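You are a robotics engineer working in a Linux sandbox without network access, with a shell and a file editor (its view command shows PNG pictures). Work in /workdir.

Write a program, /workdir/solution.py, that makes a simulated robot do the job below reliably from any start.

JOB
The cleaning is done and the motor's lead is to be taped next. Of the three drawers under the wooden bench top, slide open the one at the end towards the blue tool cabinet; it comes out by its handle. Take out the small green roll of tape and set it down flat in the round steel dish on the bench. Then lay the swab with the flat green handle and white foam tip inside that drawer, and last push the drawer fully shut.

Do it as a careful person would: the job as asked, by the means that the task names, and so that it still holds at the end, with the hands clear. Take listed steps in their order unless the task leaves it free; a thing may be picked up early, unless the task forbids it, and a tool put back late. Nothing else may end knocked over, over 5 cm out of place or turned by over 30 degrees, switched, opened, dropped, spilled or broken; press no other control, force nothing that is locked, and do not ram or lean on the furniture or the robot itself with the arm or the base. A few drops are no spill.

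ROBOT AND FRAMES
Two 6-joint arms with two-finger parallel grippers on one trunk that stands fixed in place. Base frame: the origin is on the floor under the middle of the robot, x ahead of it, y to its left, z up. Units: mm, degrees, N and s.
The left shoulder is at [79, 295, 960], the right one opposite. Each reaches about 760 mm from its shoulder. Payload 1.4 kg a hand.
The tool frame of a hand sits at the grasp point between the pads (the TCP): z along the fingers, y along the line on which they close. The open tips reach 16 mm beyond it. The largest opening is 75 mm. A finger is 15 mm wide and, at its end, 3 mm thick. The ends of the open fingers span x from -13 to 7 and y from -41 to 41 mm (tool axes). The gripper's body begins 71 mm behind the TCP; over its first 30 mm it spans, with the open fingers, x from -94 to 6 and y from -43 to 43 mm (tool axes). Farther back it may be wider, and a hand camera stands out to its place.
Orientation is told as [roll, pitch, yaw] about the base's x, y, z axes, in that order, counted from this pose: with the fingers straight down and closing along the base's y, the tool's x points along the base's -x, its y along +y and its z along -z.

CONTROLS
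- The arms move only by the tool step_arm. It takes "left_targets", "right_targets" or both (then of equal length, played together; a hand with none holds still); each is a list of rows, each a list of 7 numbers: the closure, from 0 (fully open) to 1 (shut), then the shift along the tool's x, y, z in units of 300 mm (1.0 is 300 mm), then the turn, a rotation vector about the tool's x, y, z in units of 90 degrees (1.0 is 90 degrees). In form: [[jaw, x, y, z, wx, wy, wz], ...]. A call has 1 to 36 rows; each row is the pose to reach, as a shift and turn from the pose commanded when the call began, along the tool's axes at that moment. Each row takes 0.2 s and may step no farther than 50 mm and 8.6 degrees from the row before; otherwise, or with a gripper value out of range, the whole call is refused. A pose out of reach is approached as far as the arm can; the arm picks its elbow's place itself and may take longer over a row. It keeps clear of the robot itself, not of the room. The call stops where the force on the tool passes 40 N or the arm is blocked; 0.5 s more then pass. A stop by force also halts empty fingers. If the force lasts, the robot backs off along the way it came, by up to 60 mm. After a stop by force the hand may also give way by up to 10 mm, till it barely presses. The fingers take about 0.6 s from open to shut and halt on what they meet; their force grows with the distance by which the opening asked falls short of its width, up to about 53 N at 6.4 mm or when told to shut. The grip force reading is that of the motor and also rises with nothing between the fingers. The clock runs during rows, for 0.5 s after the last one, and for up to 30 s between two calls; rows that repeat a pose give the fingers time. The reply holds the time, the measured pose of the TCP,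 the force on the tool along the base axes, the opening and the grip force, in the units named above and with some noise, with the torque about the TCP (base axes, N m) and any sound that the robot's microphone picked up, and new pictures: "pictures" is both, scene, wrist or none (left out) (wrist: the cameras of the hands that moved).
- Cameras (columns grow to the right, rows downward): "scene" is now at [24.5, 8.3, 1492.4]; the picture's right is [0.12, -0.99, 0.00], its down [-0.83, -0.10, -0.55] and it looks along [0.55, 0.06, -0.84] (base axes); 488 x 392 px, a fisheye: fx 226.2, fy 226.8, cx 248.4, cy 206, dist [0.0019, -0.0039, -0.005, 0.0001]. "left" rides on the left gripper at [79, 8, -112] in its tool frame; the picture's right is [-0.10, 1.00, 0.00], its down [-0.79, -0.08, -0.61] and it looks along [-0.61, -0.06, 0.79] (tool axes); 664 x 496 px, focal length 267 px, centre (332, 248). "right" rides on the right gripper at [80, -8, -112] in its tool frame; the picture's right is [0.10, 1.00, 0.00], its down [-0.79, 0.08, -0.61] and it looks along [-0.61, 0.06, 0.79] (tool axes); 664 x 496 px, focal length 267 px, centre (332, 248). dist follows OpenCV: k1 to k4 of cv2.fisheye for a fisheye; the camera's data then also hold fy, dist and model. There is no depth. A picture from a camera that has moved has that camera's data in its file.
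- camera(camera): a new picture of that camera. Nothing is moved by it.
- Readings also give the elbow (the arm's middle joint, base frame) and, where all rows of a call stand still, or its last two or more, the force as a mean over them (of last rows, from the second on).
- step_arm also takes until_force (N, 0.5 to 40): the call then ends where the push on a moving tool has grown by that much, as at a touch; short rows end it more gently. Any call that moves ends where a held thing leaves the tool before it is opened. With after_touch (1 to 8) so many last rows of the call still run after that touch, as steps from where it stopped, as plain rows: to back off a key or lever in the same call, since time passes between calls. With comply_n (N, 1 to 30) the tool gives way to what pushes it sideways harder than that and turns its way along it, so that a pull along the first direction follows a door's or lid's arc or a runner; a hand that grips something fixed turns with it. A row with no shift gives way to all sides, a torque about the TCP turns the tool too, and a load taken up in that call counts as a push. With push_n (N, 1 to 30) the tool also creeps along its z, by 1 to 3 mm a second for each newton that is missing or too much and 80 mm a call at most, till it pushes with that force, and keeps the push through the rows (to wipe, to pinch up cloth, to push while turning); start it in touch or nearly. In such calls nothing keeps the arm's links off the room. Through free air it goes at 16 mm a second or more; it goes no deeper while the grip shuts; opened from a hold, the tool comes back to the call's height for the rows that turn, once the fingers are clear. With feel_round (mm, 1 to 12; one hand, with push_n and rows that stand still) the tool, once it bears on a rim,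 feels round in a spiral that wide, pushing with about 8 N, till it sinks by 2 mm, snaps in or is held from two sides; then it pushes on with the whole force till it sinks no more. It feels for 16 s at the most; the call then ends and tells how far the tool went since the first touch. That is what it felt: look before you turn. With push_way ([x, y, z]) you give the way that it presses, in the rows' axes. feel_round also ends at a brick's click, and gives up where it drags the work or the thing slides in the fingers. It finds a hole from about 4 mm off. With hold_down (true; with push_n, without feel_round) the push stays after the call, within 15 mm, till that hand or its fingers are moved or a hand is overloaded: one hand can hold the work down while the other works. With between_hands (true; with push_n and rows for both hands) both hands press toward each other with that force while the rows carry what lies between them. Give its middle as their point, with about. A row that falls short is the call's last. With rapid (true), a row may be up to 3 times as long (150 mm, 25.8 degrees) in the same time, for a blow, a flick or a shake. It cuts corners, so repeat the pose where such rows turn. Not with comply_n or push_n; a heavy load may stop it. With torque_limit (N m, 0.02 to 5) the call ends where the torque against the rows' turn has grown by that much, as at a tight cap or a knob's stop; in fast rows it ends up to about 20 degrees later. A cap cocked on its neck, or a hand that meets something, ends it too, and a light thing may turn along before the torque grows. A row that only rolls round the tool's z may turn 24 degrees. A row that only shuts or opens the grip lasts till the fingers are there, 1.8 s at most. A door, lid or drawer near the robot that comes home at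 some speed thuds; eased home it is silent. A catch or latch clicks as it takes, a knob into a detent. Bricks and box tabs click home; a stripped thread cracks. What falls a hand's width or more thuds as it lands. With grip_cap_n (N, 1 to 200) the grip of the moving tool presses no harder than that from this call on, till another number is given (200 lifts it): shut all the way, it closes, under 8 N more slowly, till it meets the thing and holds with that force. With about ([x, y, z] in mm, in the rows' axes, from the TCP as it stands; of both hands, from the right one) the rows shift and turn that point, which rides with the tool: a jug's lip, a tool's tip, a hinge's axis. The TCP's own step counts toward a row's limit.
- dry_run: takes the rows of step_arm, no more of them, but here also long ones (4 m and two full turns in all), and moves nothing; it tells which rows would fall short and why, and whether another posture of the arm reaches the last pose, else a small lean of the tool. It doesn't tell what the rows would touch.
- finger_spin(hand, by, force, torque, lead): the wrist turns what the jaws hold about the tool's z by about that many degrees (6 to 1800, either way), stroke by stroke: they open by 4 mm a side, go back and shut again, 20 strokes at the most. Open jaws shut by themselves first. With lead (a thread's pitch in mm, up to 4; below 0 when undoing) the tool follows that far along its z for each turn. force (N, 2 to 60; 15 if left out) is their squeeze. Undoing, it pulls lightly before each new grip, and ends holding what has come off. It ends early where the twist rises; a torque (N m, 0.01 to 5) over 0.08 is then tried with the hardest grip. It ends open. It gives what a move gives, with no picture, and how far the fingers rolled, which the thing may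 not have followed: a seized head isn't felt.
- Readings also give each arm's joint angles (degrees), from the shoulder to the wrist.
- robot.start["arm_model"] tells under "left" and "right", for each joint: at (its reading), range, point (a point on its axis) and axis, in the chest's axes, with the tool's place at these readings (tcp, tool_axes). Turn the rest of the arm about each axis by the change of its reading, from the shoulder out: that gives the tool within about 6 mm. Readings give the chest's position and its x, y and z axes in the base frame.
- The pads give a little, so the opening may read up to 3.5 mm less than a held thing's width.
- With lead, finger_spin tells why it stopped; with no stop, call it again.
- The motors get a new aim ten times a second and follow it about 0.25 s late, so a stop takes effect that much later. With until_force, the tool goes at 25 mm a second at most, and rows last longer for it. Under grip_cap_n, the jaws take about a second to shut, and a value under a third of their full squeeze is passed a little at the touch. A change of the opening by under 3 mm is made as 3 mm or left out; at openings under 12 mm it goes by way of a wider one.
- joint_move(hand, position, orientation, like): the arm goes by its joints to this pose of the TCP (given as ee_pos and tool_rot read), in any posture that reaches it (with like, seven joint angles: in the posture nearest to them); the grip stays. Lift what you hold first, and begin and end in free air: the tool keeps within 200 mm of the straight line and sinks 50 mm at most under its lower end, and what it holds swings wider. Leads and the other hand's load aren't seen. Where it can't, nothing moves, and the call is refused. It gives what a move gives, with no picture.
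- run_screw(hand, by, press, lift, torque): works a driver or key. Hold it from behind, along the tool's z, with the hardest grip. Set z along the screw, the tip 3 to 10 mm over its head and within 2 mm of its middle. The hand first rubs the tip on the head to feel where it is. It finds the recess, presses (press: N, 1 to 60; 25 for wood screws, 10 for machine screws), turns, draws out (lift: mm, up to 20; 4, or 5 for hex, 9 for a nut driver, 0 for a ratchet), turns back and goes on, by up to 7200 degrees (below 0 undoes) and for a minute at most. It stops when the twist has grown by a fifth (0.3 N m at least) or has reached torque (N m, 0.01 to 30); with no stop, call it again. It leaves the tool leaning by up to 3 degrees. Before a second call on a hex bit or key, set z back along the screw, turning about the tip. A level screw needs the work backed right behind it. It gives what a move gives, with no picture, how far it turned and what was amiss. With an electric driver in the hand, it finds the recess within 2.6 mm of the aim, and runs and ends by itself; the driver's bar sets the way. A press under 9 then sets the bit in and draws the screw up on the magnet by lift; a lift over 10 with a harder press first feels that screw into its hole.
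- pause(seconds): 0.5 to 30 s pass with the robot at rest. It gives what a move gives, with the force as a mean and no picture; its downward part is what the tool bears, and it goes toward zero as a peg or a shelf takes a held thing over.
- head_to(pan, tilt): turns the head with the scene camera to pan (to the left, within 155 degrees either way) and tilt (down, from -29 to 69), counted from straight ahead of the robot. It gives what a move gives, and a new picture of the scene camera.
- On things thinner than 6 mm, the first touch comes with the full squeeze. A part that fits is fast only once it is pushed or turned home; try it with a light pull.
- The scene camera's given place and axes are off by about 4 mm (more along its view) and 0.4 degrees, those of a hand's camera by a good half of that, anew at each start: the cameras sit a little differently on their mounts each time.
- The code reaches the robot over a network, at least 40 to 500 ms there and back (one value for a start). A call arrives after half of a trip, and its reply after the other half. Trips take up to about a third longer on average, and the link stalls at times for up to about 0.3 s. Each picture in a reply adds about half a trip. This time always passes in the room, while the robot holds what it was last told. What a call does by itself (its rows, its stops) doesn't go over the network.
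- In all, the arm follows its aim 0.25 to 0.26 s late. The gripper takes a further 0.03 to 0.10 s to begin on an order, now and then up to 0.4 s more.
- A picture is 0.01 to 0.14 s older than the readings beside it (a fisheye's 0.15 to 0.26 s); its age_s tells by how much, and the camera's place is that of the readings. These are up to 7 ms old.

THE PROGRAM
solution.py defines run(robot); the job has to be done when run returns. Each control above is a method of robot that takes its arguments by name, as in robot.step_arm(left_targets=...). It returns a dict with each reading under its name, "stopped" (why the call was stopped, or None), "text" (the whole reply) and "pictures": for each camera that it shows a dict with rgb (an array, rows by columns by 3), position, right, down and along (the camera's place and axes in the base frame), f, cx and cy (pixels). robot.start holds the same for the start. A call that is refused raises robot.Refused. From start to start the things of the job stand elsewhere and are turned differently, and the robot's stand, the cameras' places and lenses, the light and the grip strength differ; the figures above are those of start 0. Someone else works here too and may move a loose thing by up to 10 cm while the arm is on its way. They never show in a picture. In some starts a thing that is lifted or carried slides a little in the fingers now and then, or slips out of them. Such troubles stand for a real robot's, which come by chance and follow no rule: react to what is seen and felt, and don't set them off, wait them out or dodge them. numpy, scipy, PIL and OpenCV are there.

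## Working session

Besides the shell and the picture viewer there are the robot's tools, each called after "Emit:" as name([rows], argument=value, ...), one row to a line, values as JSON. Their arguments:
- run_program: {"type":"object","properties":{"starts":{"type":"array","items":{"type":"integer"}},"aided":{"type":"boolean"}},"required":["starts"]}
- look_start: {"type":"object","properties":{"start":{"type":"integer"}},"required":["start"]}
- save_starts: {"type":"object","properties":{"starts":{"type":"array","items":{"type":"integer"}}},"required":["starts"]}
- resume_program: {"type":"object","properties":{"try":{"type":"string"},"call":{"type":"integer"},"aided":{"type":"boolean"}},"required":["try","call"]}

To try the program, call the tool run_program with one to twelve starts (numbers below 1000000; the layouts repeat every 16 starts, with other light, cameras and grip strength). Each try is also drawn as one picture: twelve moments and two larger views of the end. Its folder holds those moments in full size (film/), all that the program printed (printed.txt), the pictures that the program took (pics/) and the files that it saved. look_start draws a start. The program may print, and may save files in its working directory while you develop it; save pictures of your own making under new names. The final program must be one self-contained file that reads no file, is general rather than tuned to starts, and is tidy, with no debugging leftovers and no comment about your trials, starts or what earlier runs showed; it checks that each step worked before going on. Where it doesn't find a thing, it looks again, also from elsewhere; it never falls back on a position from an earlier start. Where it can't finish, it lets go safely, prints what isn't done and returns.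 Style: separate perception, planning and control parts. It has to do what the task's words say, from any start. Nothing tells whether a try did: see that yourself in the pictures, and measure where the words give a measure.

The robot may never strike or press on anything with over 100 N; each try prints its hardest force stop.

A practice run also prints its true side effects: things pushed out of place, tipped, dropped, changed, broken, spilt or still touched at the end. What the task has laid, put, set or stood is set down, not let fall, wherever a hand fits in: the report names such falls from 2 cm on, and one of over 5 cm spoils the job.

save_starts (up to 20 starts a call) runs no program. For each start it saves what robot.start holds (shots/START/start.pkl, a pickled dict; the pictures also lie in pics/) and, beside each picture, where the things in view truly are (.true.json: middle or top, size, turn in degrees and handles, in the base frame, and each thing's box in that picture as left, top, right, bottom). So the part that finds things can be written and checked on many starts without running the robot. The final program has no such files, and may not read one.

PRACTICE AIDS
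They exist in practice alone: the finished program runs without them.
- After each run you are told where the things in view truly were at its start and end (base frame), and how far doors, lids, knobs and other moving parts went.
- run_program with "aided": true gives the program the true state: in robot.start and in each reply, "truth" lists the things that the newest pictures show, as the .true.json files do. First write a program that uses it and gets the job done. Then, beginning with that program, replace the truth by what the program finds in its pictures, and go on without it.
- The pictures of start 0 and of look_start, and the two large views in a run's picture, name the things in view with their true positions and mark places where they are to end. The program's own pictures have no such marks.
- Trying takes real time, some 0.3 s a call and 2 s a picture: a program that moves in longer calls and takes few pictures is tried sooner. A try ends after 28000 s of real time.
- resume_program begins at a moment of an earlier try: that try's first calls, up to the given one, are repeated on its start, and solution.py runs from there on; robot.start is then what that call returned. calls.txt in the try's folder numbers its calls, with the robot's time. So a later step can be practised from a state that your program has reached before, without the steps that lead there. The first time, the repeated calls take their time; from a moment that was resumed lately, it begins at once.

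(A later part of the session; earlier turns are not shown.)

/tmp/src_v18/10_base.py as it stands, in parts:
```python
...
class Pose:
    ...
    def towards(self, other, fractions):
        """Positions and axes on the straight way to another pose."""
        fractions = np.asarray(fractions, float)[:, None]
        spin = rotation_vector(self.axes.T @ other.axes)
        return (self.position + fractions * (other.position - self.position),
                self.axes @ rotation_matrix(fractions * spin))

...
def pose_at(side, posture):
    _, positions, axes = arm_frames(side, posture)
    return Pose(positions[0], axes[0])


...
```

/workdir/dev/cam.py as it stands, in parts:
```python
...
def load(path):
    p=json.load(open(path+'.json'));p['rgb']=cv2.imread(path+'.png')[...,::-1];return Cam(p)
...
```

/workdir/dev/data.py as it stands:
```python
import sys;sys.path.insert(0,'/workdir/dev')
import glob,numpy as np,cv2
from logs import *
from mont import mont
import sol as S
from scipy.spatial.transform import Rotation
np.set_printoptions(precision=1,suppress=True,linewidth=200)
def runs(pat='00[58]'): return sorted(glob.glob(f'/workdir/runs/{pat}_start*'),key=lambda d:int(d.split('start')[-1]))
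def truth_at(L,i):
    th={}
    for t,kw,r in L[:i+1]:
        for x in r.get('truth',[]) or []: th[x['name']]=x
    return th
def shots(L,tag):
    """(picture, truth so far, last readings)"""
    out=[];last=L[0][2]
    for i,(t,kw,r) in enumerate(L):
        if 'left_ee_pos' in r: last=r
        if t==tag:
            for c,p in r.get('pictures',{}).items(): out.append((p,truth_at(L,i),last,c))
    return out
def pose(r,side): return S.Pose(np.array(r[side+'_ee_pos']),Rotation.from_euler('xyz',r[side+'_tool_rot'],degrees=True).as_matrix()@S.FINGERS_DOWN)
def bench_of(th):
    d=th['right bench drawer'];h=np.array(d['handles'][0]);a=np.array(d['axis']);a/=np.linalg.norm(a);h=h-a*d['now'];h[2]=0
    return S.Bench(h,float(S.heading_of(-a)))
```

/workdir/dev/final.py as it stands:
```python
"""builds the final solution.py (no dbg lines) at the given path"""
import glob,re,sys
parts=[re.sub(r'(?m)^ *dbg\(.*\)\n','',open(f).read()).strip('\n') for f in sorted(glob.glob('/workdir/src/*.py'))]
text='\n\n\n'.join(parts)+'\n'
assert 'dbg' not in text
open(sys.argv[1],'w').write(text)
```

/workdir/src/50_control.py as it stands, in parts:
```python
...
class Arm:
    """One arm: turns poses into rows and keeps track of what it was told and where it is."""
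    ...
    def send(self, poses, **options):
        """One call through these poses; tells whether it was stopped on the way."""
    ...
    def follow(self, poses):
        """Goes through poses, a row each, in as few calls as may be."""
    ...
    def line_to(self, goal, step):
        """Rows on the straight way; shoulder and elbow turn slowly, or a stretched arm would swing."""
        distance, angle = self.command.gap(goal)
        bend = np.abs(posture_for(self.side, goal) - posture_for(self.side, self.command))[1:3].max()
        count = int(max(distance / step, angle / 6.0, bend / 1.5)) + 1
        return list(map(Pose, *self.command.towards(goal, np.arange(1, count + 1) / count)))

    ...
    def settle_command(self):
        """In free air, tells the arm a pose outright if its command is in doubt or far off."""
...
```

```bash
cd /workdir; cp -r src /tmp/src_v19; python3 - <<'E'
import pickle,numpy as np
L=pickle.load(open('runs/027_start209/log.pkl','rb'))
for x in L:
    if isinstance(x[1],dict) and x[1].get('n') in (47,48):
        print(x[0],{k:(np.round(v,4).tolist() if 'targets' in k else v) for k,v in x[1].items()})
        r=x[2]
        print(r['text'][:1500] if 'text' in r else r.keys())
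E
cat > solution.py <<'E'
def show(tag, r):
    t=[(x['name'][:14],x.get('centre') or x.get('middle')) for x in r.get('truth',[]) if 'tape' in x['name'] or 'dish' in x['name']]
    print(tag, r['time_s'], r['left_ee_pos'], r['left_joint angles'], r['left_wrist_force'], t)
def run(robot):
    show('start', robot.start)
    for i in range(6):
        show('pause', robot.pause(seconds=0.5))
E
```

```text
step_arm {'left_targets': [[1.0, -0.0029, -0.0073, 0.0211, 0.0028, -0.01, 0.0037], [1.0, -0.0058, -0.0146, 0.0423, 0.0055, -0.02, 0.0075], [1.0, -0.0087, -0.0219, 0.0634, 0.0083, -0.03, 0.0112], [1.0, -0.0115, -0.0292, 0.0845, 0.0111, -0.04, 0.0149], [1.0, -0.0144, -0.0365, 0.1057, 0.0139, -0.05, 0.0186], [1.0, -0.0173, -0.0438, 0.1268, 0.0166, -0.06, 0.0224], [1.0, -0.0202, -0.0511, 0.148, 0.0194, -0.07, 0.0261]], 'pictures': 'none', 'n': 47}
time_s: 115.2
left_ee_pos: [702.4, 59.4, 882.8]
left_tool_rot: [0.7, -53.1, -17.5]
left_wrist_force: [-13.1, 5.4, -0.7]
left_ft_torque: [-0.06, -0.1, 0.02]
left_opening: 61.3
left_finger_force: 27.2
left_joint angles: [21.3, 70.4, 0.0, 30.1, 26.4, 93.7, 2.3]
left_elbow: [310.0, 202.0, 1048.1]
right_ee_pos: [-122.4, -517.6, 1004.0]
right_tool_rot: [0.1, -6.2, -129.8]
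right_wrist_force: [-0.2, 0.9, -0.1]
right_ft_torque: [-0.03, 0.0, 0.04]
right_opening: 75.0
right_finger_force: 0.0
right_joint angles: [-130.0, 6.7, 0.0, 91.3, 75.9, 89.9, -0.2]
right_elbow: [27.0, -338.8, 1222.1]
left joints allow a turn about the tool's z of: [120.0, -110.0]
chest position: [-0.1, 0.1, 960.1]
chest axes: [[1.0, 0.0, 0.0], [0.0, 1.0, 0.0], [0.0, 0.0, 1.0]]
head pan, tilt: [23.1, 55.0]
step_arm {'left_targets': [[1.0, 0.0021, 0.0329, -0.0066, -0.0153, 0.0076, -0.0035]], 'pictures': 'none', 'n': 48}
time_s: 116.0
left_ee_pos: [694.2, 63.0, 852.5]
left_tool_rot: [1.0, -49.2, -18.0]
left_wrist_force: [0.2, 0.0, -1.3]
left_ft_torque: [0.03, 0.04, 0.04]
left_opening: 61.3
left_finger_force: 27.7
left_joint angles: [21.2, 72.7, 0.0, 30.1, 28.1, 93.4, 2.1]
left_elbow: [313.9, 201.9, 1038.0]
right_ee_pos: [-122.4, -517.6, 1004.1]
right_tool_rot: [0.1, -6.2, -129.8]
right_wrist_force: [0.2, -0.8, 0.6]
right_ft_torque: [0.03, 0.0, 0.03]
right_opening: 75.0
right_finger_force: 0.0
right_joint angles: [-130.0, 6.7, 0.0, 91.3, 75.9, 89.9, -0.2]
right_elbow: [27.0, -338.8, 1222.1]
left joints allow a turn about the tool's z of: [120.0, -110.0]
chest position: [-0.1, 0.1, 960.1]
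chest axes: [[1.0, 0.0, 0.0], [0.0, 1.0, 0.0], [0.0, 0.0, 1.0]]
head pan, tilt: [23.1, 55.0]
stops so far: 1, the hardest at 40 N
stopped in row 1 (left hand): the force on the tool passed its limit at 40 N (the readings are from after the stop); the commanded pose is now the measured one
```

Emit:
resume_program(try="027_start209", call=47, aided=true)

```text
start 209: the program ran to its end; ended at 122 s after 6 calls; force stops 1, the hardest at 40 N; side effects: insulating tape is still touched; insulating tape doesn't lie flat; picture: runs/028_start209/film.png
truly, at the start (base frame, mm): right bench drawer middle [607.0, 99.0, 691.0], slid to 0.0 (shut 0.0, open 330.0); steel parts dish middle [709.0, 69.0, 813.0], turned -128.0 degrees; foam swab middle [416.0, -4.0, 806.0], turned -179.0 degrees; felt oiler middle [543.0, -133.0, 807.0], turned -132.0 degrees; new belt clip middle [675.0, -273.0, 810.0], turned -135.0 degrees
truly, at the end (base frame, mm): right bench drawer middle [394.0, 311.0, 691.0], slid to 300.8 (shut 0.0, open 330.0); insulating tape middle [690.0, 77.0, 820.0], turned -47.0 degrees; steel parts dish middle [702.0, 72.0, 813.0], turned -130.0 degrees; foam swab middle [416.0, -4.0, 806.0], turned -179.0 degrees; right bench drawer inside top [416.0, 290.0, 667.0], turned -135.0 degrees; felt oiler middle [543.0, -133.0, 807.0], turned -132.0 degrees; new drive belt middle [754.0, -180.0, 804.0]; dusting brush middle [1007.0, 24.0, 804.0], turned -127.0 degrees; duct tape middle [374.0, 191.0, 692.0], turned -135.0 degrees; new belt clip middle [675.0, -273.0, 810.0], turned -135.0 degrees; star screwdriver middle [968.0, 282.0, 813.0], turned -45.0 degrees; new yellow ink cartridge middle [1053.0, -79.0, 836.0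], turned -45.0 degrees; middle bench drawer middle [905.0, 396.0, 691.0], slid to 0.0 (shut 0.0, open 330.0); new magenta ink cartridge middle [1074.0, -57.0, 836.0], turned -45.0 degrees; cartridge tray middle [1085.0, -46.0, 815.0], turned -135.0 degrees; new cyan ink cartridge middle [1096.0, -35.0, 836.0], turned -45.0 degrees
truly, parts that move: right bench drawer slides from 0 (shut) to 330 (open) mm: 0 at the start, 0 to 300.8 on the way, 300.8 at the end; middle bench drawer slides from 0 (shut) to 330 (open) mm: 0 at the start, 0 to 0 on the way, 0 at the end
start 115.2 [702.3, 59.4, 883.0] [21.3, 70.4, 0.0, 30.1, 26.4, 93.7, 2.3] [-13.1, 6.1, -1.5] [('steel parts di', [709.0, 69.0, 813.0])]
pause 116.0 [695.1, 62.5, 854.3] [21.2, 72.3, 0.0, 30.7, 27.5, 93.4, 2.1] [7.0, -2.6, -2.5] [('steel parts di', [702.0, 72.0, 813.0])]
pause 117.2 [694.9, 62.6, 853.0] [21.2, 72.7, 0.0, 30.0, 27.9, 93.4, 2.1] [13.5, -5.6, -1.3] [('steel parts di', [702.0, 72.0, 813.0])]
pause 118.5 [694.9, 62.6, 853.1] [21.2, 72.7, 0.0, 30.0, 27.9, 93.4, 2.1] [14.0, -5.3, -1.4] [('steel parts di', [702.0, 72.0, 813.0])]
pause 119.7 [694.8, 62.6, 853.2] [21.2, 72.7, 0.0, 30.1, 27.9, 93.4, 2.1] [13.8, -4.7, -0.3] [('steel parts di', [702.0, 72.0, 813.0])]
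pause 120.9 [694.8, 62.5, 853.3] [21.2, 72.7, 0.0, 30.1, 27.9, 93.4, 2.1] [14.3, -5.5, -1.3] [('steel parts di', [702.0, 72.0, 813.0])]
pause 122.1 [694.8, 62.5, 853.4] [21.2, 72.7, 0.0, 30.1, 27.9, 93.4, 2.1] [13.1, -5.4, -1.2] [('steel parts di', [702.0, 72.0, 813.0])]
```

```bash
cd /workdir; cat dev/harness.py | head -70; cat src/10_base.py src/50_control.py > solution.py; cat >> solution.py <<'E'

def show(tag, r):
    t=[x.get('centre') or x.get('middle') for x in r.get('truth',[]) if 'insul' in x['name']]
    print(tag, r['time_s'], r['left_ee_pos'], r['left_joint angles'], r['left_wrist_force'], t, r['stopped'] or '')
def run(robot):
    a=Arm(robot,'left'); a.opening_asked=0.0
    robot.camera(camera='left')
    show('start', robot.pause(seconds=0.5))
    A=np.array([-20.6,57.0,38.0,34.0,4.0,-4.0]); Bq=A+[-0.8,9.2,-8.5,-7.0,0,2]
    a.settle_command()
    for extra,n in ((0,7),(2,7),(4,7),(0,14)):
        a.follow(a.line_to(pose_at('left',A),8.0)); show('back', a.reply)
        show('  pause', robot.pause(seconds=1.0))
        goal=pose_at('left',Bq)
        rows=list(map(Pose,*a.command.towards(goal,np.arange(1,n+1)/n)))+[goal]*extra
        a.send(rows); show(f'fwd {extra} {n}', a.reply)
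        for i in range(2):
            show('  pause', robot.pause(seconds=0.5))
E
```

```text
_run=run
def run(robot):
    import traceback
    np.set_printoptions(precision=1,suppress=True,linewidth=220)
    spy=Spy(robot)
    oi=Setback.__init__
    def init(s,*a): dbg('SETBACK',*a);print(f'setback #{spy.n}:',*a);oi(s,*a)
    Setback.__init__=init
    spy.joints=[];osend=Arm.send
    def send(a,poses,**kw):
        q0,c0=a.posture,posture_for(a.side,a.command);r=osend(a,poses,**kw)
        spy.joints.append((spy.n,a.side,q0,c0,a.posture,posture_for(a.side,a.command),r,a.opening_asked,len(poses)));return r
    Arm.send=send
    try: _run(spy)
    except Exception: dbg(traceback.format_exc());print(traceback.format_exc()[-600:])
    finally: spy.save();_pickle.dump(spy.joints,open('joints.pkl','wb'));dbg('CPU',_time.process_time())
```

Emit:
resume_program(try="027_start209", call=46, aided=true)

```text
start 209: the program ran to its end; ended at 149 s after 23 calls; force stops 0; side effects: insulating tape is still touched; insulating tape doesn't lie flat; picture: runs/029_start209/film.png
truly, at the start (base frame, mm): right bench drawer middle [607.0, 99.0, 691.0], slid to 0.0 (shut 0.0, open 330.0); steel parts dish middle [709.0, 69.0, 813.0], turned -128.0 degrees; foam swab middle [416.0, -4.0, 806.0], turned -179.0 degrees; felt oiler middle [543.0, -133.0, 807.0], turned -132.0 degrees; new belt clip middle [675.0, -273.0, 810.0], turned -135.0 degrees
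truly, at the end (base frame, mm): right bench drawer middle [394.0, 311.0, 691.0], slid to 300.8 (shut 0.0, open 330.0); insulating tape middle [705.0, 74.0, 901.0], turned -47.0 degrees; steel parts dish middle [709.0, 69.0, 813.0], turned -128.0 degrees; foam swab middle [416.0, -4.0, 806.0], turned -179.0 degrees; felt oiler middle [543.0, -133.0, 807.0], turned -132.0 degrees; new drive belt middle [754.0, -180.0, 804.0]; dusting brush middle [1007.0, 24.0, 804.0], turned -127.0 degrees; star screwdriver middle [968.0, 282.0, 813.0], turned -45.0 degrees; new yellow ink cartridge middle [1053.0, -79.0, 836.0], turned -45.0 degrees; duct tape middle [374.0, 191.0, 692.0], turned -135.0 degrees; new magenta ink cartridge middle [1074.0, -57.0, 836.0], turned -45.0 degrees; cartridge tray middle [1085.0, -46.0, 815.0], turned -135.0 degrees; new cyan ink cartridge middle [1096.0, -35.0, 836.0], turned -45.0 degrees; oil pad tin middle [1032.0, -170.0, 808.0], turned -135.0 degrees; middle bench drawer middle [905.0, 396.0, 691.0], slid to 0.0 (shut 0.0, open 330.0); new black ink cartridge middle [1118.0, -13.0, 836.0], turned -45.0 degrees
truly, parts that move: right bench drawer slides from 0 (shut) to 330 (open) mm: 0 at the start, 0 to 300.8 on the way, 300.8 at the end; middle bench drawer slides from 0 (shut) to 330 (open) mm: 0 at the start, 0 to 0 on the way, 0 at the end; motor pulley turns from 0 (shut) to 360 (open) degrees: -0 at the start, -0 to -0 on the way, -0 at the end
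start 111.3 [670.8, 80.1, 912.1] [20.7, 61.4, 0.0, 37.6, 33.9, 94.6, 4.4] [-11.5, 4.2, -2.5] [[675.0, 90.0, 882.0]] 
back 114.2 [669.0, 80.5, 940.7] [20.6, 58.1, 0.0, 38.4, 34.3, 94.2, 4.2] [1.3, -0.5, -1.6] [[675.0, 89.0, 908.0]] 
  pause 115.9 [669.0, 80.3, 941.1] [20.6, 58.1, 0.0, 38.4, 34.3, 94.2, 4.2] [4.6, -2.5, -0.5] [[675.0, 89.0, 909.0]] 
fwd 0 7 118.1 [706.0, 61.4, 941.3] [21.1, 64.8, 0.0, 31.3, 26.1, 94.1, 2.2] [2.5, -0.1, 0.2] [[706.0, 75.0, 898.0]] 
  pause 119.3 [703.2, 61.7, 932.1] [21.2, 65.0, 0.0, 32.1, 26.3, 94.1, 2.3] [-9.7, 3.8, -1.5] [[706.0, 74.0, 898.0]] 
  pause 120.5 [703.3, 61.6, 932.2] [21.2, 65.0, 0.0, 32.0, 26.3, 94.1, 2.2] [-9.0, 3.6, -1.9] [[706.0, 74.0, 898.0]] 
back 122.6 [671.5, 77.5, 946.4] [20.8, 58.3, 0.0, 37.5, 34.0, 94.0, 3.5] [10.2, -4.6, 1.5] [[677.0, 85.0, 913.0]] 
  pause 124.3 [671.5, 77.6, 946.3] [20.8, 58.3, 0.0, 37.6, 34.0, 94.0, 3.5] [10.9, -4.4, 1.4] [[677.0, 85.0, 913.0]] 
fwd 2 7 126.9 [704.1, 58.1, 939.7] [21.4, 65.0, 0.0, 31.0, 26.5, 94.2, 2.5] [-12.2, 6.4, -1.9] [[706.0, 71.0, 905.0]] 
  pause 128.1 [705.4, 58.1, 942.7] [21.4, 65.3, 0.0, 29.9, 26.9, 94.1, 2.3] [0.8, 0.9, 1.2] [[706.0, 71.0, 908.0]] 
  pause 129.3 [705.4, 58.0, 942.6] [21.4, 65.3, 0.0, 30.0, 26.9, 94.1, 2.3] [0.7, -0.4, 1.0] [[706.0, 71.0, 908.0]] 
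back 131.6 [668.7, 77.7, 945.8] [20.8, 57.9, 0.0, 38.1, 34.4, 94.1, 3.8] [14.1, -5.4, 1.0] [[675.0, 85.0, 915.0]] 
  pause 133.4 [668.2, 78.3, 944.1] [20.8, 57.9, 0.0, 38.3, 34.5, 94.0, 3.8] [9.3, -4.7, 1.9] [[674.0, 86.0, 912.0]] 
fwd 4 7 136.3 [701.9, 61.4, 928.3] [21.2, 66.1, 0.0, 30.2, 28.0, 94.1, 2.3] [-7.5, 2.3, -2.2] [[701.0, 75.0, 893.0]] 
  pause 137.5 [701.9, 61.3, 929.2] [21.2, 65.7, 0.0, 30.8, 27.6, 94.1, 2.3] [-18.0, 7.2, -4.1] [[702.0, 75.0, 894.0]] 
  pause 138.8 [701.9, 61.3, 929.1] [21.3, 65.8, 0.0, 30.8, 27.6, 94.1, 2.3] [-18.8, 7.4, -4.7] [[702.0, 75.0, 894.0]] 
back 140.9 [670.3, 76.5, 946.7] [20.9, 58.0, 0.0, 38.0, 33.8, 94.0, 3.8] [12.6, -6.0, 2.1] [[681.0, 82.0, 931.0]] 
  pause 142.6 [669.3, 77.1, 943.2] [20.9, 57.9, 0.0, 38.5, 33.8, 94.0, 3.8] [10.6, -4.0, 1.5] [[675.0, 84.0, 911.0]] 
fwd 0 14 146.1 [705.8, 59.8, 938.6] [21.2, 65.6, 0.0, 30.0, 27.0, 94.1, 2.4] [-13.2, 4.8, -2.7] [[704.0, 74.0, 897.0]] 
  pause 147.3 [704.8, 60.2, 935.8] [21.2, 65.6, 0.0, 30.3, 27.1, 94.1, 2.4] [-12.2, 5.6, -2.9] [[705.0, 74.0, 901.0]] 
  pause 148.6 [704.8, 60.2, 935.7] [21.2, 65.6, 0.0, 30.3, 27.1, 94.1, 2.4] [-12.8, 4.9, -2.3] [[705.0, 74.0, 901.0]]
```

```bash
cd /workdir/dev; python3 final.py /workdir/solution.py; python3 lint.py /workdir/solution.py; wc /workdir/solution.py; grep -n "open(\|truth\|pickle\|dbg" /workdir/solution.py; md5sum /workdir/solution.py
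```

```text
unused run
undefined []
blank runs 0 trailing 0
  2390  12784 114377 /workdir/solution.py
d42154d30ad132831452171b68c7c5bb  /workdir/solution.py
```

Emit:
run_program(starts=[224,225,226,227,228,229,230,231,232,233,234,235], aided=false)

```text
start 224: the program ran to its end; ended at 336 s after 131 calls; force stops 0; side effects: none; picture: runs/030_start224/film.png
truly, at the start (base frame, mm): right bench drawer middle [750.0, 254.0, 691.0], slid to 0.0 (shut 0.0, open 330.0); steel parts dish middle [691.0, 347.0, 813.0], turned 125.0 degrees; foam swab middle [439.0, 443.0, 806.0], turned -30.0 degrees
truly, at the end (base frame, mm): right bench drawer middle [750.0, 254.0, 691.0], slid to -0.0 (shut 0.0, open 330.0); insulating tape middle [692.0, 345.0, 813.0], turned 118.0 degrees; steel parts dish middle [691.0, 347.0, 813.0], turned 125.0 degrees
truly, parts that move: right bench drawer slides from 0 (shut) to 330 (open) mm: 0 at the start, 0 to 294.4 on the way, -0 at the end; middle bench drawer slides from 0 (shut) to 330 (open) mm: 0 at the start, 0 to 0 on the way, 0 at the end; left bench drawer slides from 0 (shut) to 330 (open) mm: 0 at the start, 0 to 0 on the way, 0 at the end
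Done: the tape is in the dish, and the swab is in the shut drawer.

start 225: the program ran to its end; ended at 332 s after 119 calls; force stops 0; side effects: none; picture: runs/030_start225/film.png
truly, at the start (base frame, mm): right bench drawer middle [607.0, 99.0, 691.0], slid to 0.0 (shut 0.0, open 330.0); steel parts dish middle [709.0, 69.0, 813.0], turned -128.0 degrees; foam swab middle [416.0, -4.0, 806.0], turned -179.0 degrees; felt oiler middle [543.0, -133.0, 807.0], turned -132.0 degrees; new belt clip middle [675.0, -273.0, 810.0], turned -135.0 degrees
truly, at the end (base frame, mm): right bench drawer middle [607.0, 99.0, 691.0], slid to -0.0 (shut 0.0, open 330.0); insulating tape middle [715.0, 66.0, 813.0], turned -33.0 degrees; steel parts dish middle [709.0, 68.0, 813.0], turned -128.0 degrees
truly, parts that move: right bench drawer slides from 0 (shut) to 330 (open) mm: 0 at the start, 0 to 296 on the way, -0 at the end; middle bench drawer slides from 0 (shut) to 330 (open) mm: 0 at the start, 0 to 0 on the way, 0 at the end
Done: the tape is in the dish, and the swab is in the shut drawer.

start 226: the program ran to its end; ended at 347 s after 125 calls; force stops 0; side effects: none; picture: runs/030_start226/film.png
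truly, at the start (base frame, mm): right bench drawer middle [678.0, -113.0, 691.0], slid to 0.0 (shut 0.0, open 330.0); steel parts dish middle [660.0, -36.0, 813.0], turned -147.0 degrees; foam swab middle [565.0, -174.0, 806.0], turned 41.0 degrees
truly, at the end (base frame, mm): right bench drawer middle [678.0, -113.0, 691.0], slid to -0.0 (shut 0.0, open 330.0); insulating tape middle [662.0, -38.0, 813.0], turned -49.0 degrees; steel parts dish middle [660.0, -36.0, 813.0], turned -147.0 degrees
truly, parts that move: right bench drawer slides from 0 (shut) to 330 (open) mm: 0 at the start, 0 to 286.5 on the way, -0 at the end; middle bench drawer slides from 0 (shut) to 330 (open) mm: 0 at the start, 0 to 0 on the way, 0 at the end
Done: the tape is in the dish, and the swab is in the shut drawer.

start 227: the program ran to its end; ended at 317 s after 126 calls; force stops 0; side effects: none; picture: runs/030_start227/film.png
truly, at the start (base frame, mm): right bench drawer middle [715.0, 147.0, 691.0], slid to 0.0 (shut 0.0, open 330.0); steel parts dish middle [651.0, 396.0, 813.0], turned -54.0 degrees; foam swab middle [430.0, 235.0, 806.0], turned 114.0 degrees; star screwdriver middle [531.0, 509.0, 813.0], turned 45.0 degrees; middle bench drawer middle [417.0, 445.0, 691.0], slid to 0.0 (shut 0.0, open 330.0); sponge middle [343.0, 767.0, 816.0]; left bench drawer middle [119.0, 743.0, 691.0], slid to 0.0 (shut 0.0, open 330.0)
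truly, at the end (base frame, mm): right bench drawer middle [715.0, 147.0, 691.0], slid to -0.0 (shut 0.0, open 330.0); insulating tape middle [661.0, 398.0, 813.0], turned -130.0 degrees; steel parts dish middle [651.0, 396.0, 813.0], turned -54.0 degrees; foam swab middle [737.0, 90.0, 674.0], turned 135.0 degrees; left bench drawer middle [119.0, 743.0, 691.0], slid to 0.0 (shut 0.0, open 330.0)
truly, parts that move: right bench drawer slides from 0 (shut) to 330 (open) mm: 0 at the start, 0 to 308.3 on the way, -0 at the end; middle bench drawer slides from 0 (shut) to 330 (open) mm: 0 at the start, 0 to 0 on the way, 0 at the end; left bench drawer slides from 0 (shut) to 330 (open) mm: 0 at the start, 0 to 0 on the way, 0 at the end; motor pulley turns from 0 (shut) to 360 (open) degrees: -0 at the start, -0 to -0 on the way, -0 at the end; volts dial turns from 0 (shut) to 240 (open) degrees: 0 at the start, 0 to 0 on the way, 0 at the end
Done: the tape is in the dish, and the swab is in the shut drawer.

start 228: the program ran to its end; ended at 327 s after 131 calls; force stops 0; side effects: none; picture: runs/030_start228/film.png
truly, at the start (base frame, mm): right bench drawer middle [750.0, 254.0, 691.0], slid to 0.0 (shut 0.0, open 330.0); steel parts dish middle [744.0, 482.0, 813.0], turned -162.0 degrees; foam swab middle [708.0, 209.0, 806.0], turned 34.0 degrees; middle bench drawer middle [452.0, 551.0, 691.0], slid to 0.0 (shut 0.0, open 330.0)
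truly, at the end (base frame, mm): right bench drawer middle [750.0, 254.0, 691.0], slid to -0.0 (shut 0.0, open 330.0); insulating tape middle [734.0, 481.0, 813.0], turned -28.0 degrees; steel parts dish middle [744.0, 482.0, 813.0], turned -162.0 degrees
truly, parts that move: right bench drawer slides from 0 (shut) to 330 (open) mm: 0 at the start, 0 to 292.3 on the way, -0 at the end; middle bench drawer slides from 0 (shut) to 330 (open) mm: 0 at the start, 0 to 0 on the way, 0 at the end; left bench drawer slides from 0 (shut) to 330 (open) mm: 0 at the start, 0 to 0 on the way, 0 at the end
Done: the tape is in the dish, and the swab is in the shut drawer.

start 229: the program ran to its end; ended at 319 s after 131 calls; force stops 0; side effects: none; picture: runs/030_start229/film.png
truly, at the start (base frame, mm): right bench drawer middle [607.0, -43.0, 691.0], slid to 0.0 (shut 0.0, open 330.0); steel parts dish middle [668.0, -143.0, 813.0], turned 52.0 degrees; foam swab middle [466.0, -181.0, 806.0], turned -129.0 degrees; felt oiler middle [533.0, -284.0, 807.0], turned -132.0 degrees
truly, at the end (base frame, mm): right bench drawer middle [607.0, -43.0, 691.0], slid to -0.0 (shut 0.0, open 330.0); insulating tape middle [670.0, -144.0, 813.0], turned 36.0 degrees; steel parts dish middle [668.0, -143.0, 813.0], turned 52.0 degrees
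truly, parts that move: right bench drawer slides from 0 (shut) to 330 (open) mm: 0 at the start, 0 to 303.3 on the way, -0 at the end; middle bench drawer slides from 0 (shut) to 330 (open) mm: 0 at the start, 0 to 0 on the way, 0 at the end; spray bottle trigger turns from 0 (shut) to 20 (open) degrees: -0 at the start, -0 to -0 on the way, -0 at the end
Done: the tape is in the dish, and the swab is in the shut drawer.

start 230: the program ran to its end; ended at 318 s after 125 calls; force stops 0; side effects: none; picture: runs/030_start230/film.png
truly, at the start (base frame, mm): right bench drawer middle [501.0, 610.0, 691.0], slid to 0.0 (shut 0.0, open 330.0); steel parts dish middle [206.0, 627.0, 813.0], turned -12.0 degrees; foam swab middle [307.0, 497.0, 806.0], turned 11.0 degrees; star screwdriver middle [116.0, 735.0, 813.0], turned 90.0 degrees; middle bench drawer middle [80.0, 610.0, 691.0], slid to 0.0 (shut 0.0, open 330.0); felt oiler middle [426.0, 728.0, 807.0], turned 3.0 degrees; carriage motor middle [110.0, 955.0, 859.0], turned 0.0 degrees; motor lead middle [-4.0, 918.0, 803.0]
truly, at the end (base frame, mm): right bench drawer middle [501.0, 610.0, 691.0], slid to -0.0 (shut 0.0, open 330.0); insulating tape middle [201.0, 630.0, 813.0], turned -115.0 degrees; steel parts dish middle [201.0, 630.0, 813.0], turned -11.0 degrees; middle bench drawer middle [80.0, 610.0, 691.0], slid to 0.0 (shut 0.0, open 330.0); left bench drawer middle [-341.0, 610.0, 691.0], slid to 0.0 (shut 0.0, open 330.0)
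truly, parts that move: right bench drawer slides from 0 (shut) to 330 (open) mm: 0 at the start, 0 to 293.3 on the way, -0 at the end; middle bench drawer slides from 0 (shut) to 330 (open) mm: 0 at the start, 0 to 0 on the way, 0 at the end; left bench drawer slides from 0 (shut) to 330 (open) mm: 0 at the start, 0 to 0 on the way, 0 at the end; motor pulley turns from 0 (shut) to 360 (open) degrees: -0 at the start, -0 to -0 on the way, -0 at the end
Done: the tape is in the dish, and the swab is in the shut drawer.

start 231: the program ran to its end; ended at 562 s after 231 calls; force stops 0; side effects: none; picture: runs/030_start231/film.png
truly, at the start (base frame, mm): right bench drawer middle [821.0, 183.0, 691.0], slid to 0.0 (shut 0.0, open 330.0); steel parts dish middle [693.0, 356.0, 813.0], turned 142.0 degrees; foam swab middle [574.0, 417.0, 806.0], turned -123.0 degrees; sponge middle [449.0, 803.0, 816.0]; middle bench drawer middle [523.0, 481.0, 691.0], slid to 0.0 (shut 0.0, open 330.0); star screwdriver middle [637.0, 544.0, 813.0], turned 45.0 degrees; left bench drawer middle [225.0, 778.0, 691.0], slid to 0.0 (shut 0.0, open 330.0)
truly, at the end (base frame, mm): right bench drawer middle [821.0, 183.0, 691.0], slid to -0.0 (shut 0.0, open 330.0); insulating tape middle [695.0, 354.0, 813.0], turned 116.0 degrees; steel parts dish middle [693.0, 356.0, 813.0], turned 142.0 degrees
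truly, parts that move: right bench drawer slides from 0 (shut) to 330 (open) mm: 0 at the start, 0 to 330 on the way, -0 at the end; middle bench drawer slides from 0 (shut) to 330 (open) mm: 0 at the start, 0 to 0 on the way, 0 at the end; left bench drawer slides from 0 (shut) to 330 (open) mm: 0 at the start, 0 to 0 on the way, 0 at the end; motor pulley turns from 0 (shut) to 360 (open) degrees: -0 at the start, -0 to -0 on the way, -0 at the end; tester power switch turns from -12 (shut) to 12 (open) degrees: -12 at the start, -12 to -12 on the way, -12 at the end; volts dial turns from 0 (shut) to 240 (open) degrees: 0 at the start, 0 to 0 on the way, 0 at the end
Done: the tape is in the dish, and the swab is in the shut drawer.

start 232: the program ran to its end; ended at 542 s after 192 calls; force stops 1, the hardest at 40 N; side effects: none; picture: runs/030_start232/film.png
truly, at the start (base frame, mm): right bench drawer middle [678.0, -184.0, 691.0], slid to 0.0 (shut 0.0, open 330.0); steel parts dish middle [775.0, -199.0, 813.0], turned 61.0 degrees; foam swab middle [515.0, -187.0, 806.0], turned -83.0 degrees
truly, at the end (base frame, mm): right bench drawer middle [678.0, -184.0, 691.0], slid to -0.0 (shut 0.0, open 330.0); insulating tape middle [764.0, -206.0, 813.0], turned -147.0 degrees; steel parts dish middle [775.0, -199.0, 813.0], turned 61.0 degrees
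truly, parts that move: right bench drawer slides from 0 (shut) to 330 (open) mm: 0 at the start, 0 to 265.6 on the way, -0 at the end; middle bench drawer slides from 0 (shut) to 330 (open) mm: 0 at the start, 0 to 0 on the way, 0 at the end
Done: the tape is in the dish, and the swab is in the shut drawer.

start 233: the program ran to its end; ended at 530 s after 189 calls; force stops 0; side effects: none; picture: runs/030_start233/film.png
truly, at the start (base frame, mm): right bench drawer middle [821.0, 42.0, 691.0], slid to 0.0 (shut 0.0, open 330.0); foam swab middle [525.0, 237.0, 806.0], turned 153.0 degrees
truly, at the end (base frame, mm): right bench drawer middle [821.0, 42.0, 691.0], slid to -0.0 (shut 0.0, open 330.0); insulating tape middle [735.0, 169.0, 813.0], turned -44.0 degrees; steel parts dish middle [726.0, 167.0, 813.0], turned 41.0 degrees; foam swab middle [850.0, -75.0, 674.0], turned 135.0 degrees
truly, parts that move: right bench drawer slides from 0 (shut) to 330 (open) mm: 0 at the start, 0 to 306.1 on the way, -0 at the end; middle bench drawer slides from 0 (shut) to 330 (open) mm: 0 at the start, 0 to 0 on the way, 0 at the end; left bench drawer slides from 0 (shut) to 330 (open) mm: 0 at the start, 0 to 0 on the way, 0 at the end
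Done: the tape is in the dish, and the swab is in the shut drawer.

start 234: the program ran to its end; ended at 353 s after 145 calls; force stops 0; side effects: none; picture: runs/030_start234/film.png
truly, at the start (base frame, mm): right bench drawer middle [750.0, 254.0, 691.0], slid to 0.0 (shut 0.0, open 330.0); steel parts dish middle [713.0, 496.0, 813.0], turned 20.0 degrees; foam swab middle [611.0, 389.0, 806.0], turned -66.0 degrees
truly, at the end (base frame, mm): right bench drawer middle [750.0, 254.0, 691.0], slid to -0.0 (shut 0.0, open 330.0); insulating tape middle [717.0, 500.0, 813.0], turned 167.0 degrees; steel parts dish middle [713.0, 496.0, 813.0], turned 20.0 degrees
truly, parts that move: right bench drawer slides from 0 (shut) to 330 (open) mm: 0 at the start, 0 to 292.7 on the way, -0 at the end; middle bench drawer slides from 0 (shut) to 330 (open) mm: 0 at the start, 0 to 0 on the way, 0 at the end; left bench drawer slides from 0 (shut) to 330 (open) mm: 0 at the start, 0 to 0 on the way, 0 at the end
Done: the tape is in the dish, and the swab is in the shut drawer.

start 235: the program ran to its end; ended at 492 s after 183 calls; force stops 0; side effects: none; picture: runs/030_start235/film.png
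truly, at the start (base frame, mm): right bench drawer middle [678.0, -113.0, 691.0], slid to 0.0 (shut 0.0, open 330.0); steel parts dish middle [690.0, -147.0, 813.0], turned -177.0 degrees; foam swab middle [627.0, -16.0, 806.0], turned -133.0 degrees; felt oiler middle [624.0, -335.0, 807.0], turned -132.0 degrees
truly, at the end (base frame, mm): right bench drawer middle [678.0, -113.0, 691.0], slid to -0.0 (shut 0.0, open 330.0); insulating tape middle [693.0, -149.0, 813.0], turned 14.0 degrees; steel parts dish middle [690.0, -147.0, 813.0], turned -177.0 degrees
truly, parts that move: right bench drawer slides from 0 (shut) to 330 (open) mm: 0 at the start, 0 to 282 on the way, -0 at the end; middle bench drawer slides from 0 (shut) to 330 (open) mm: 0 at the start, 0 to 0 on the way, 0 at the end
Done: the tape is in the dish, and the swab is in the shut drawer.
```

View /workdir/runs/030_start232/film.png

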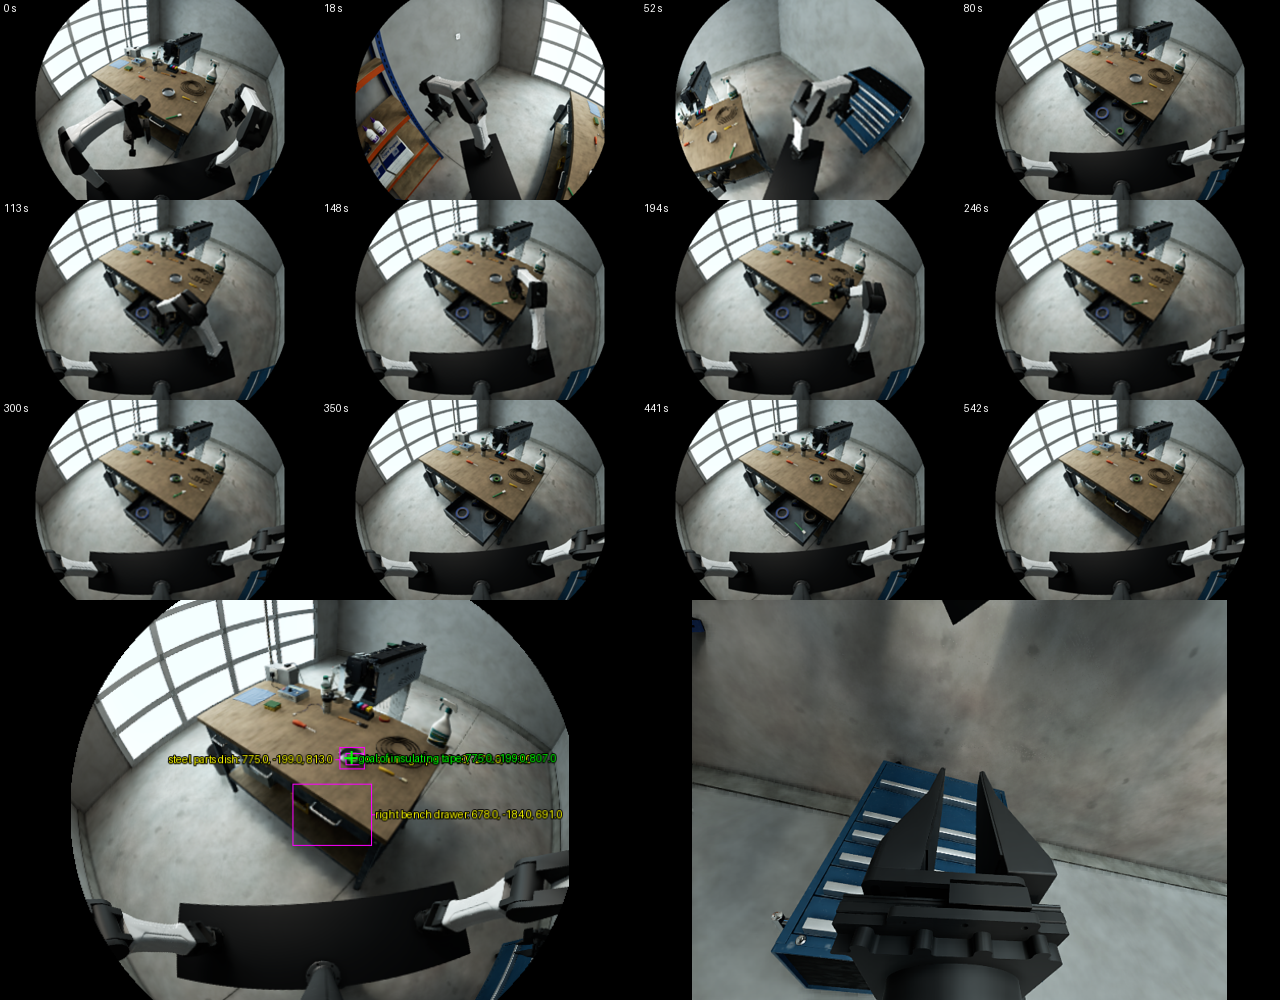

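```bash
cd /workdir; ls runs/030_start232/film runs/030_start232; ls runs/030_start232/pics | tr '\n' ' '; python3 -c "
from PIL import Image;import glob
f=sorted(glob.glob('runs/030_start232/film/*'));print(Image.open(f[0]).size)"; cat dev/again.py; cat dev/fromrun.py | head -40
```

```text
runs/030_start232:
calls.txt
film
film.png
pics
printed.txt
solution.py

runs/030_start232/film:
00_0s.png
01_18s.png
02_52s.png
03_80s.png
04_113s.png
05_148s.png
06_194s.png
07_246s.png
08_300s.png
09_350s.png
10_441s.png
11_542s.png
000_left.json 000_left.png 000_right.json 000_right.png 000_scene.json 000_scene.png 007_scene.json 007_scene.png 008_scene.json 008_scene.png 009_scene.json 009_scene.png 015_left.json 015_left.png 037_scene.json 037_scene.png 043_right.json 043_right.png 048_right.json 048_right.png 053_right.json 053_right.png 083_scene.json 083_scene.png 088_right.json 088_right.png 093_right.json 093_right.png 108_right.json 108_right.png 111_right.json 111_right.png 123_right.json 123_right.png 127_scene.json 127_scene.png 132_right.json 132_right.png 138_right.json 138_right.png 143_scene.json 143_scene.png 148_right.json 148_right.png 158_scene.json 158_scene.png 163_right.json 163_right.png 167_right.json 167_right.png 196_scene.json 196_scene.png 201_left.json 201_left.png 227_left.json 227_left.png (640, 400)
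"""replays logged replies through a build and compares the calls"""
import sys,pickle,importlib.util,numpy as np,multiprocessing as mp
spec=importlib.util.spec_from_file_location('fin',sys.argv[1]);M=importlib.util.module_from_spec(spec);sys.modules['fin']=M;spec.loader.exec_module(M)
class Diverged(BaseException): pass
class Fake:
    class Refused(Exception): pass
    def __init__(s,L): s.L=L;s.start=L[0][2];s.i=0;s.worst=0
    def __getattr__(s,name):
        def call(**kw):
            s.i+=1
            if s.i>=len(s.L): raise Diverged('past the end')
            t,k,r=s.L[s.i];k={a:b for a,b in k.items() if a!='n'}
            if t!=name or set(k)!=set(kw): raise Diverged(f'#{s.i} {t} {name}')
            for a in k:
                if isinstance(k[a],str): continue
                if np.shape(k[a])!=np.shape(kw[a]): raise Diverged(f'#{s.i} shape {a}')
                s.worst=max(s.worst,np.abs(np.subtract(k[a],kw[a],dtype=float)).max())
                if s.worst>0.01: raise Diverged(f'#{s.i} {a} {s.worst}')
            return r
        return call
def one(d):
    f=Fake(pickle.load(open(f'/workdir/runs/{d}/log.pkl','rb')))
    try: M.run(f);out='same'
    except Diverged as e: out=f'diverged {e}'
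    print(d,out,f.i,len(f.L)-1,f.worst,flush=True)
if __name__=='__main__': mp.Pool(2).map(one,sys.argv[2:],1)
from data import *
from sol import *
import json
def pic(run,name):
    d=json.load(open(f'/workdir/runs/{run}/pics/{name}.json'));d['rgb']=cv2.imread(f'/workdir/runs/{run}/pics/{name}.png')[...,::-1].copy();return d
def survey(run,names=('007_scene','008_scene','009_scene')):
    ps=[pic(run,n) for n in names];cast=colour_cast(ps);vs=[scene_view(p,cast,PARKED) for p in ps]
    b=find_bench(vs);return cast,sharpen_bench(vs,bench_towards(b,find_cabinet(vs,b)))
def world(run,name,cast,b,thing,opened,shift=0.0):
    v=scene_view(pic(run,name),cast,PARKED,shift);opened=find_opening(v,b,opened) or opened
    dish=find_dish([v],b).position
    pose=[p for p in find_thing(thing,v,b,opened,[dish] if thing is SWAB else []) if thing is SWAB or p.position[2]<760 or b.to_bench(p.position)[0]>-600][0]
    patches=(bench_clutter([v],b).without([dish],DISH_RADIUS+36.),*drawer_clutter([v],b,opened))
    return World(PARKED,b,opened,tuple(p.without(pose.place(thing.balls[:,:3]),26.) for p in patches),dish),pose
def st(x): return x and f'{x.side} t{x.tilt} h{heading_of(x.tool.axes[:,1])-90:.0f} {x.tool.position} cost {x.cost:.1f} goal={x.is_goal}'
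```

```bash
cd /workdir; cat > dev/ends.py <<'E'
"""last head picture of each run (before shutting), cropped round drawer and dish, beside the end moment"""
import sys,glob,cv2,numpy as np,json
tiles=[]
for d in sys.argv[1:]:
    f=sorted(glob.glob(d+'/pics/*_scene.png'))[-1]
    a=cv2.imread(f)[70:290,140:360]
    a=cv2.resize(np.clip((a/255.)**0.7*255,0,255).astype('uint8'),(400,400),interpolation=cv2.INTER_CUBIC)
    cv2.putText(a,d.split('start')[-1],(5,22),0,0.8,(0,0,255),2)
    tiles.append(a)
while len(tiles)%4: tiles.append(np.zeros_like(tiles[0]))
cv2.imwrite('/workdir/v.png',np.vstack([np.hstack(tiles[i:i+4]) for i in range(0,len(tiles),4)]))
E
python3 dev/ends.py runs/030_start*; cat runs/030_start232/calls.txt | awk '{printf "%s:%s:%s ", $1,$2,substr($4,1,5)}'; echo; grep -c . runs/030_start2*/calls.txt; grep -v "s step_arm$\|s pause$\|s camera$\|s head_to$\|s joint_move$" runs/030_start2*/calls.txt | head
```

```text
1:1.6:joint 2:8.6:step_ 3:9.5:joint 4:14.6:step_ 5:16.1:head_ 6:18.2:head_ 7:21.2:head_ 8:32.9:step_ 9:34.1:step_ 10:35.1:step_ 11:37.0:pause 12:37.2:camer 13:41.1:step_ 14:42.1:step_ 15:43.0:step_ 16:44.1:step_ 17:45.9:step_ 18:46.8:step_ 19:49.6:step_ 20:52.5:step_ 21:58.1:step_ 22:62.1:step_ 23:64.0:step_ 24:64.9:step_ 25:66.4:step_ 26:68.3:step_ 27:77.7:step_ 28:79.7:head_ 29:96.1:step_ 30:99.4:step_ 31:101.3:pause 32:101.4:camer 33:105.7:step_ 34:107.4:step_ 35:109.4:pause 36:109.6:camer 37:112.5:step_ 38:113.5:step_ 39:115.4:pause 40:115.5:camer 41:117.8:step_ 42:118.9:step_ 43:120.0:step_ 44:121.1:step_ 45:122.2:step_ 46:123.3:step_ 47:124.5:step_ 48:125.5:step_ 49:127.5:step_ 50:129.2:step_ 51:130.6:step_ 52:139.5:step_ 53:141.0:step_ 54:142.3:step_ 55:143.2:step_ 56:144.3:step_ 57:145.5:step_ 58:146.6:step_ 59:147.7:step_ 60:148.8:step_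 61:150.3:step_ 62:152.2:step_ 63:153.7:step_ 64:163.0:step_ 65:164.1:head_ 66:174.0:step_ 67:176.3:step_ 68:178.2:pause 69:178.4:camer 70:182.1:step_ 71:183.7:step_ 72:185.6:pause 73:185.8:camer 74:188.1:step_ 75:189.0:step_ 76:190.1:step_ 77:191.0:step_ 78:191.9:step_ 79:193.0:step_ 80:194.1:step_ 81:195.9:step_ 82:197.4:step_ 83:199.2:step_ 84:206.4:step_ 85:208.3:pause 86:208.5:camer 87:213.4:step_ 88:215.3:pause 89:215.5:camer 90:219.9:step_ 91:220.8:step_ 92:221.9:step_ 93:223.0:step_ 94:224.1:step_ 95:225.5:step_ 96:227.4:step_ 97:230.1:step_ 98:232.0:pause 99:232.2:camer 100:246.1:step_ 101:247.0:step_ 102:248.2:head_ 103:268.4:step_ 104:272.0:step_ 105:273.9:pause 106:274.1:camer 107:278.8:step_ 108:280.5:step_ 109:281.4:step_ 110:283.3:pause 111:283.5:camer 112:288.6:step_ 113:296.4:step_ 114:299.8:step_ 115:301.0:head_ 116:322.6:step_ 117:323.4:step_ 118:325.3:pause 119:325.5:camer 120:330.7:step_ 121:331.8:step_ 122:332.9:step_ 123:333.8:step_ 124:335.9:step_ 125:337.2:step_ 126:341.5:joint 127:349.2:step_ 128:350.4:head_ 129:370.1:step_ 130:374.3:step_ 131:376.2:pause 132:376.4:camer 133:381.5:step_ 134:383.1:step_ 135:384.9:pause 136:385.1:camer 137:388.0:step_ 138:389.3:step_ 139:390.2:step_ 140:391.2:step_ 141:392.1:step_ 142:393.1:step_ 143:395.8:step_ 144:397.4:step_ 145:398.9:step_ 146:412.0:step_ 147:413.5:step_ 148:414.6:step_ 149:415.9:step_ 150:417.1:step_ 151:417.9:step_ 152:419.0:step_ 153:420.3:step_ 154:421.3:step_ 155:422.4:step_ 156:423.5:step_ 157:425.0:step_ 158:427.0:step_ 159:428.5:step_ 160:438.5:step_ 161:440.2:step_ 162:441.3:head_ 163:454.7:step_ 164:455.7:step_ 165:456.8:step_ 166:458.7:pause 167:458.9:camer 168:463.4:step_ 169:464.3:step_ 170:465.2:step_ 171:466.3:step_ 172:467.6:step_ 173:469.9:step_ 174:472.6:step_ 175:476.3:step_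 176:481.1:step_ 177:489.0:step_ 178:491.8:step_ 179:493.8:step_ 180:496.3:step_ 181:497.8:step_ 182:501.1:step_ 183:505.4:joint 184:513.5:step_ 185:515.5:step_ 186:523.7:step_ 187:524.8:step_ 188:525.9:step_ 189:527.7:pause 190:527.9:camer 191:539.7:step_ 192:541.4:step_ 
runs/030_start224/calls.txt:131
runs/030_start225/calls.txt:119
runs/030_start226/calls.txt:125
runs/030_start227/calls.txt:126
runs/030_start228/calls.txt:131
runs/030_start229/calls.txt:131
runs/030_start230/calls.txt:125
runs/030_start231/calls.txt:231
runs/030_start232/calls.txt:192
runs/030_start233/calls.txt:189
runs/030_start234/calls.txt:145
runs/030_start235/calls.txt:183
```

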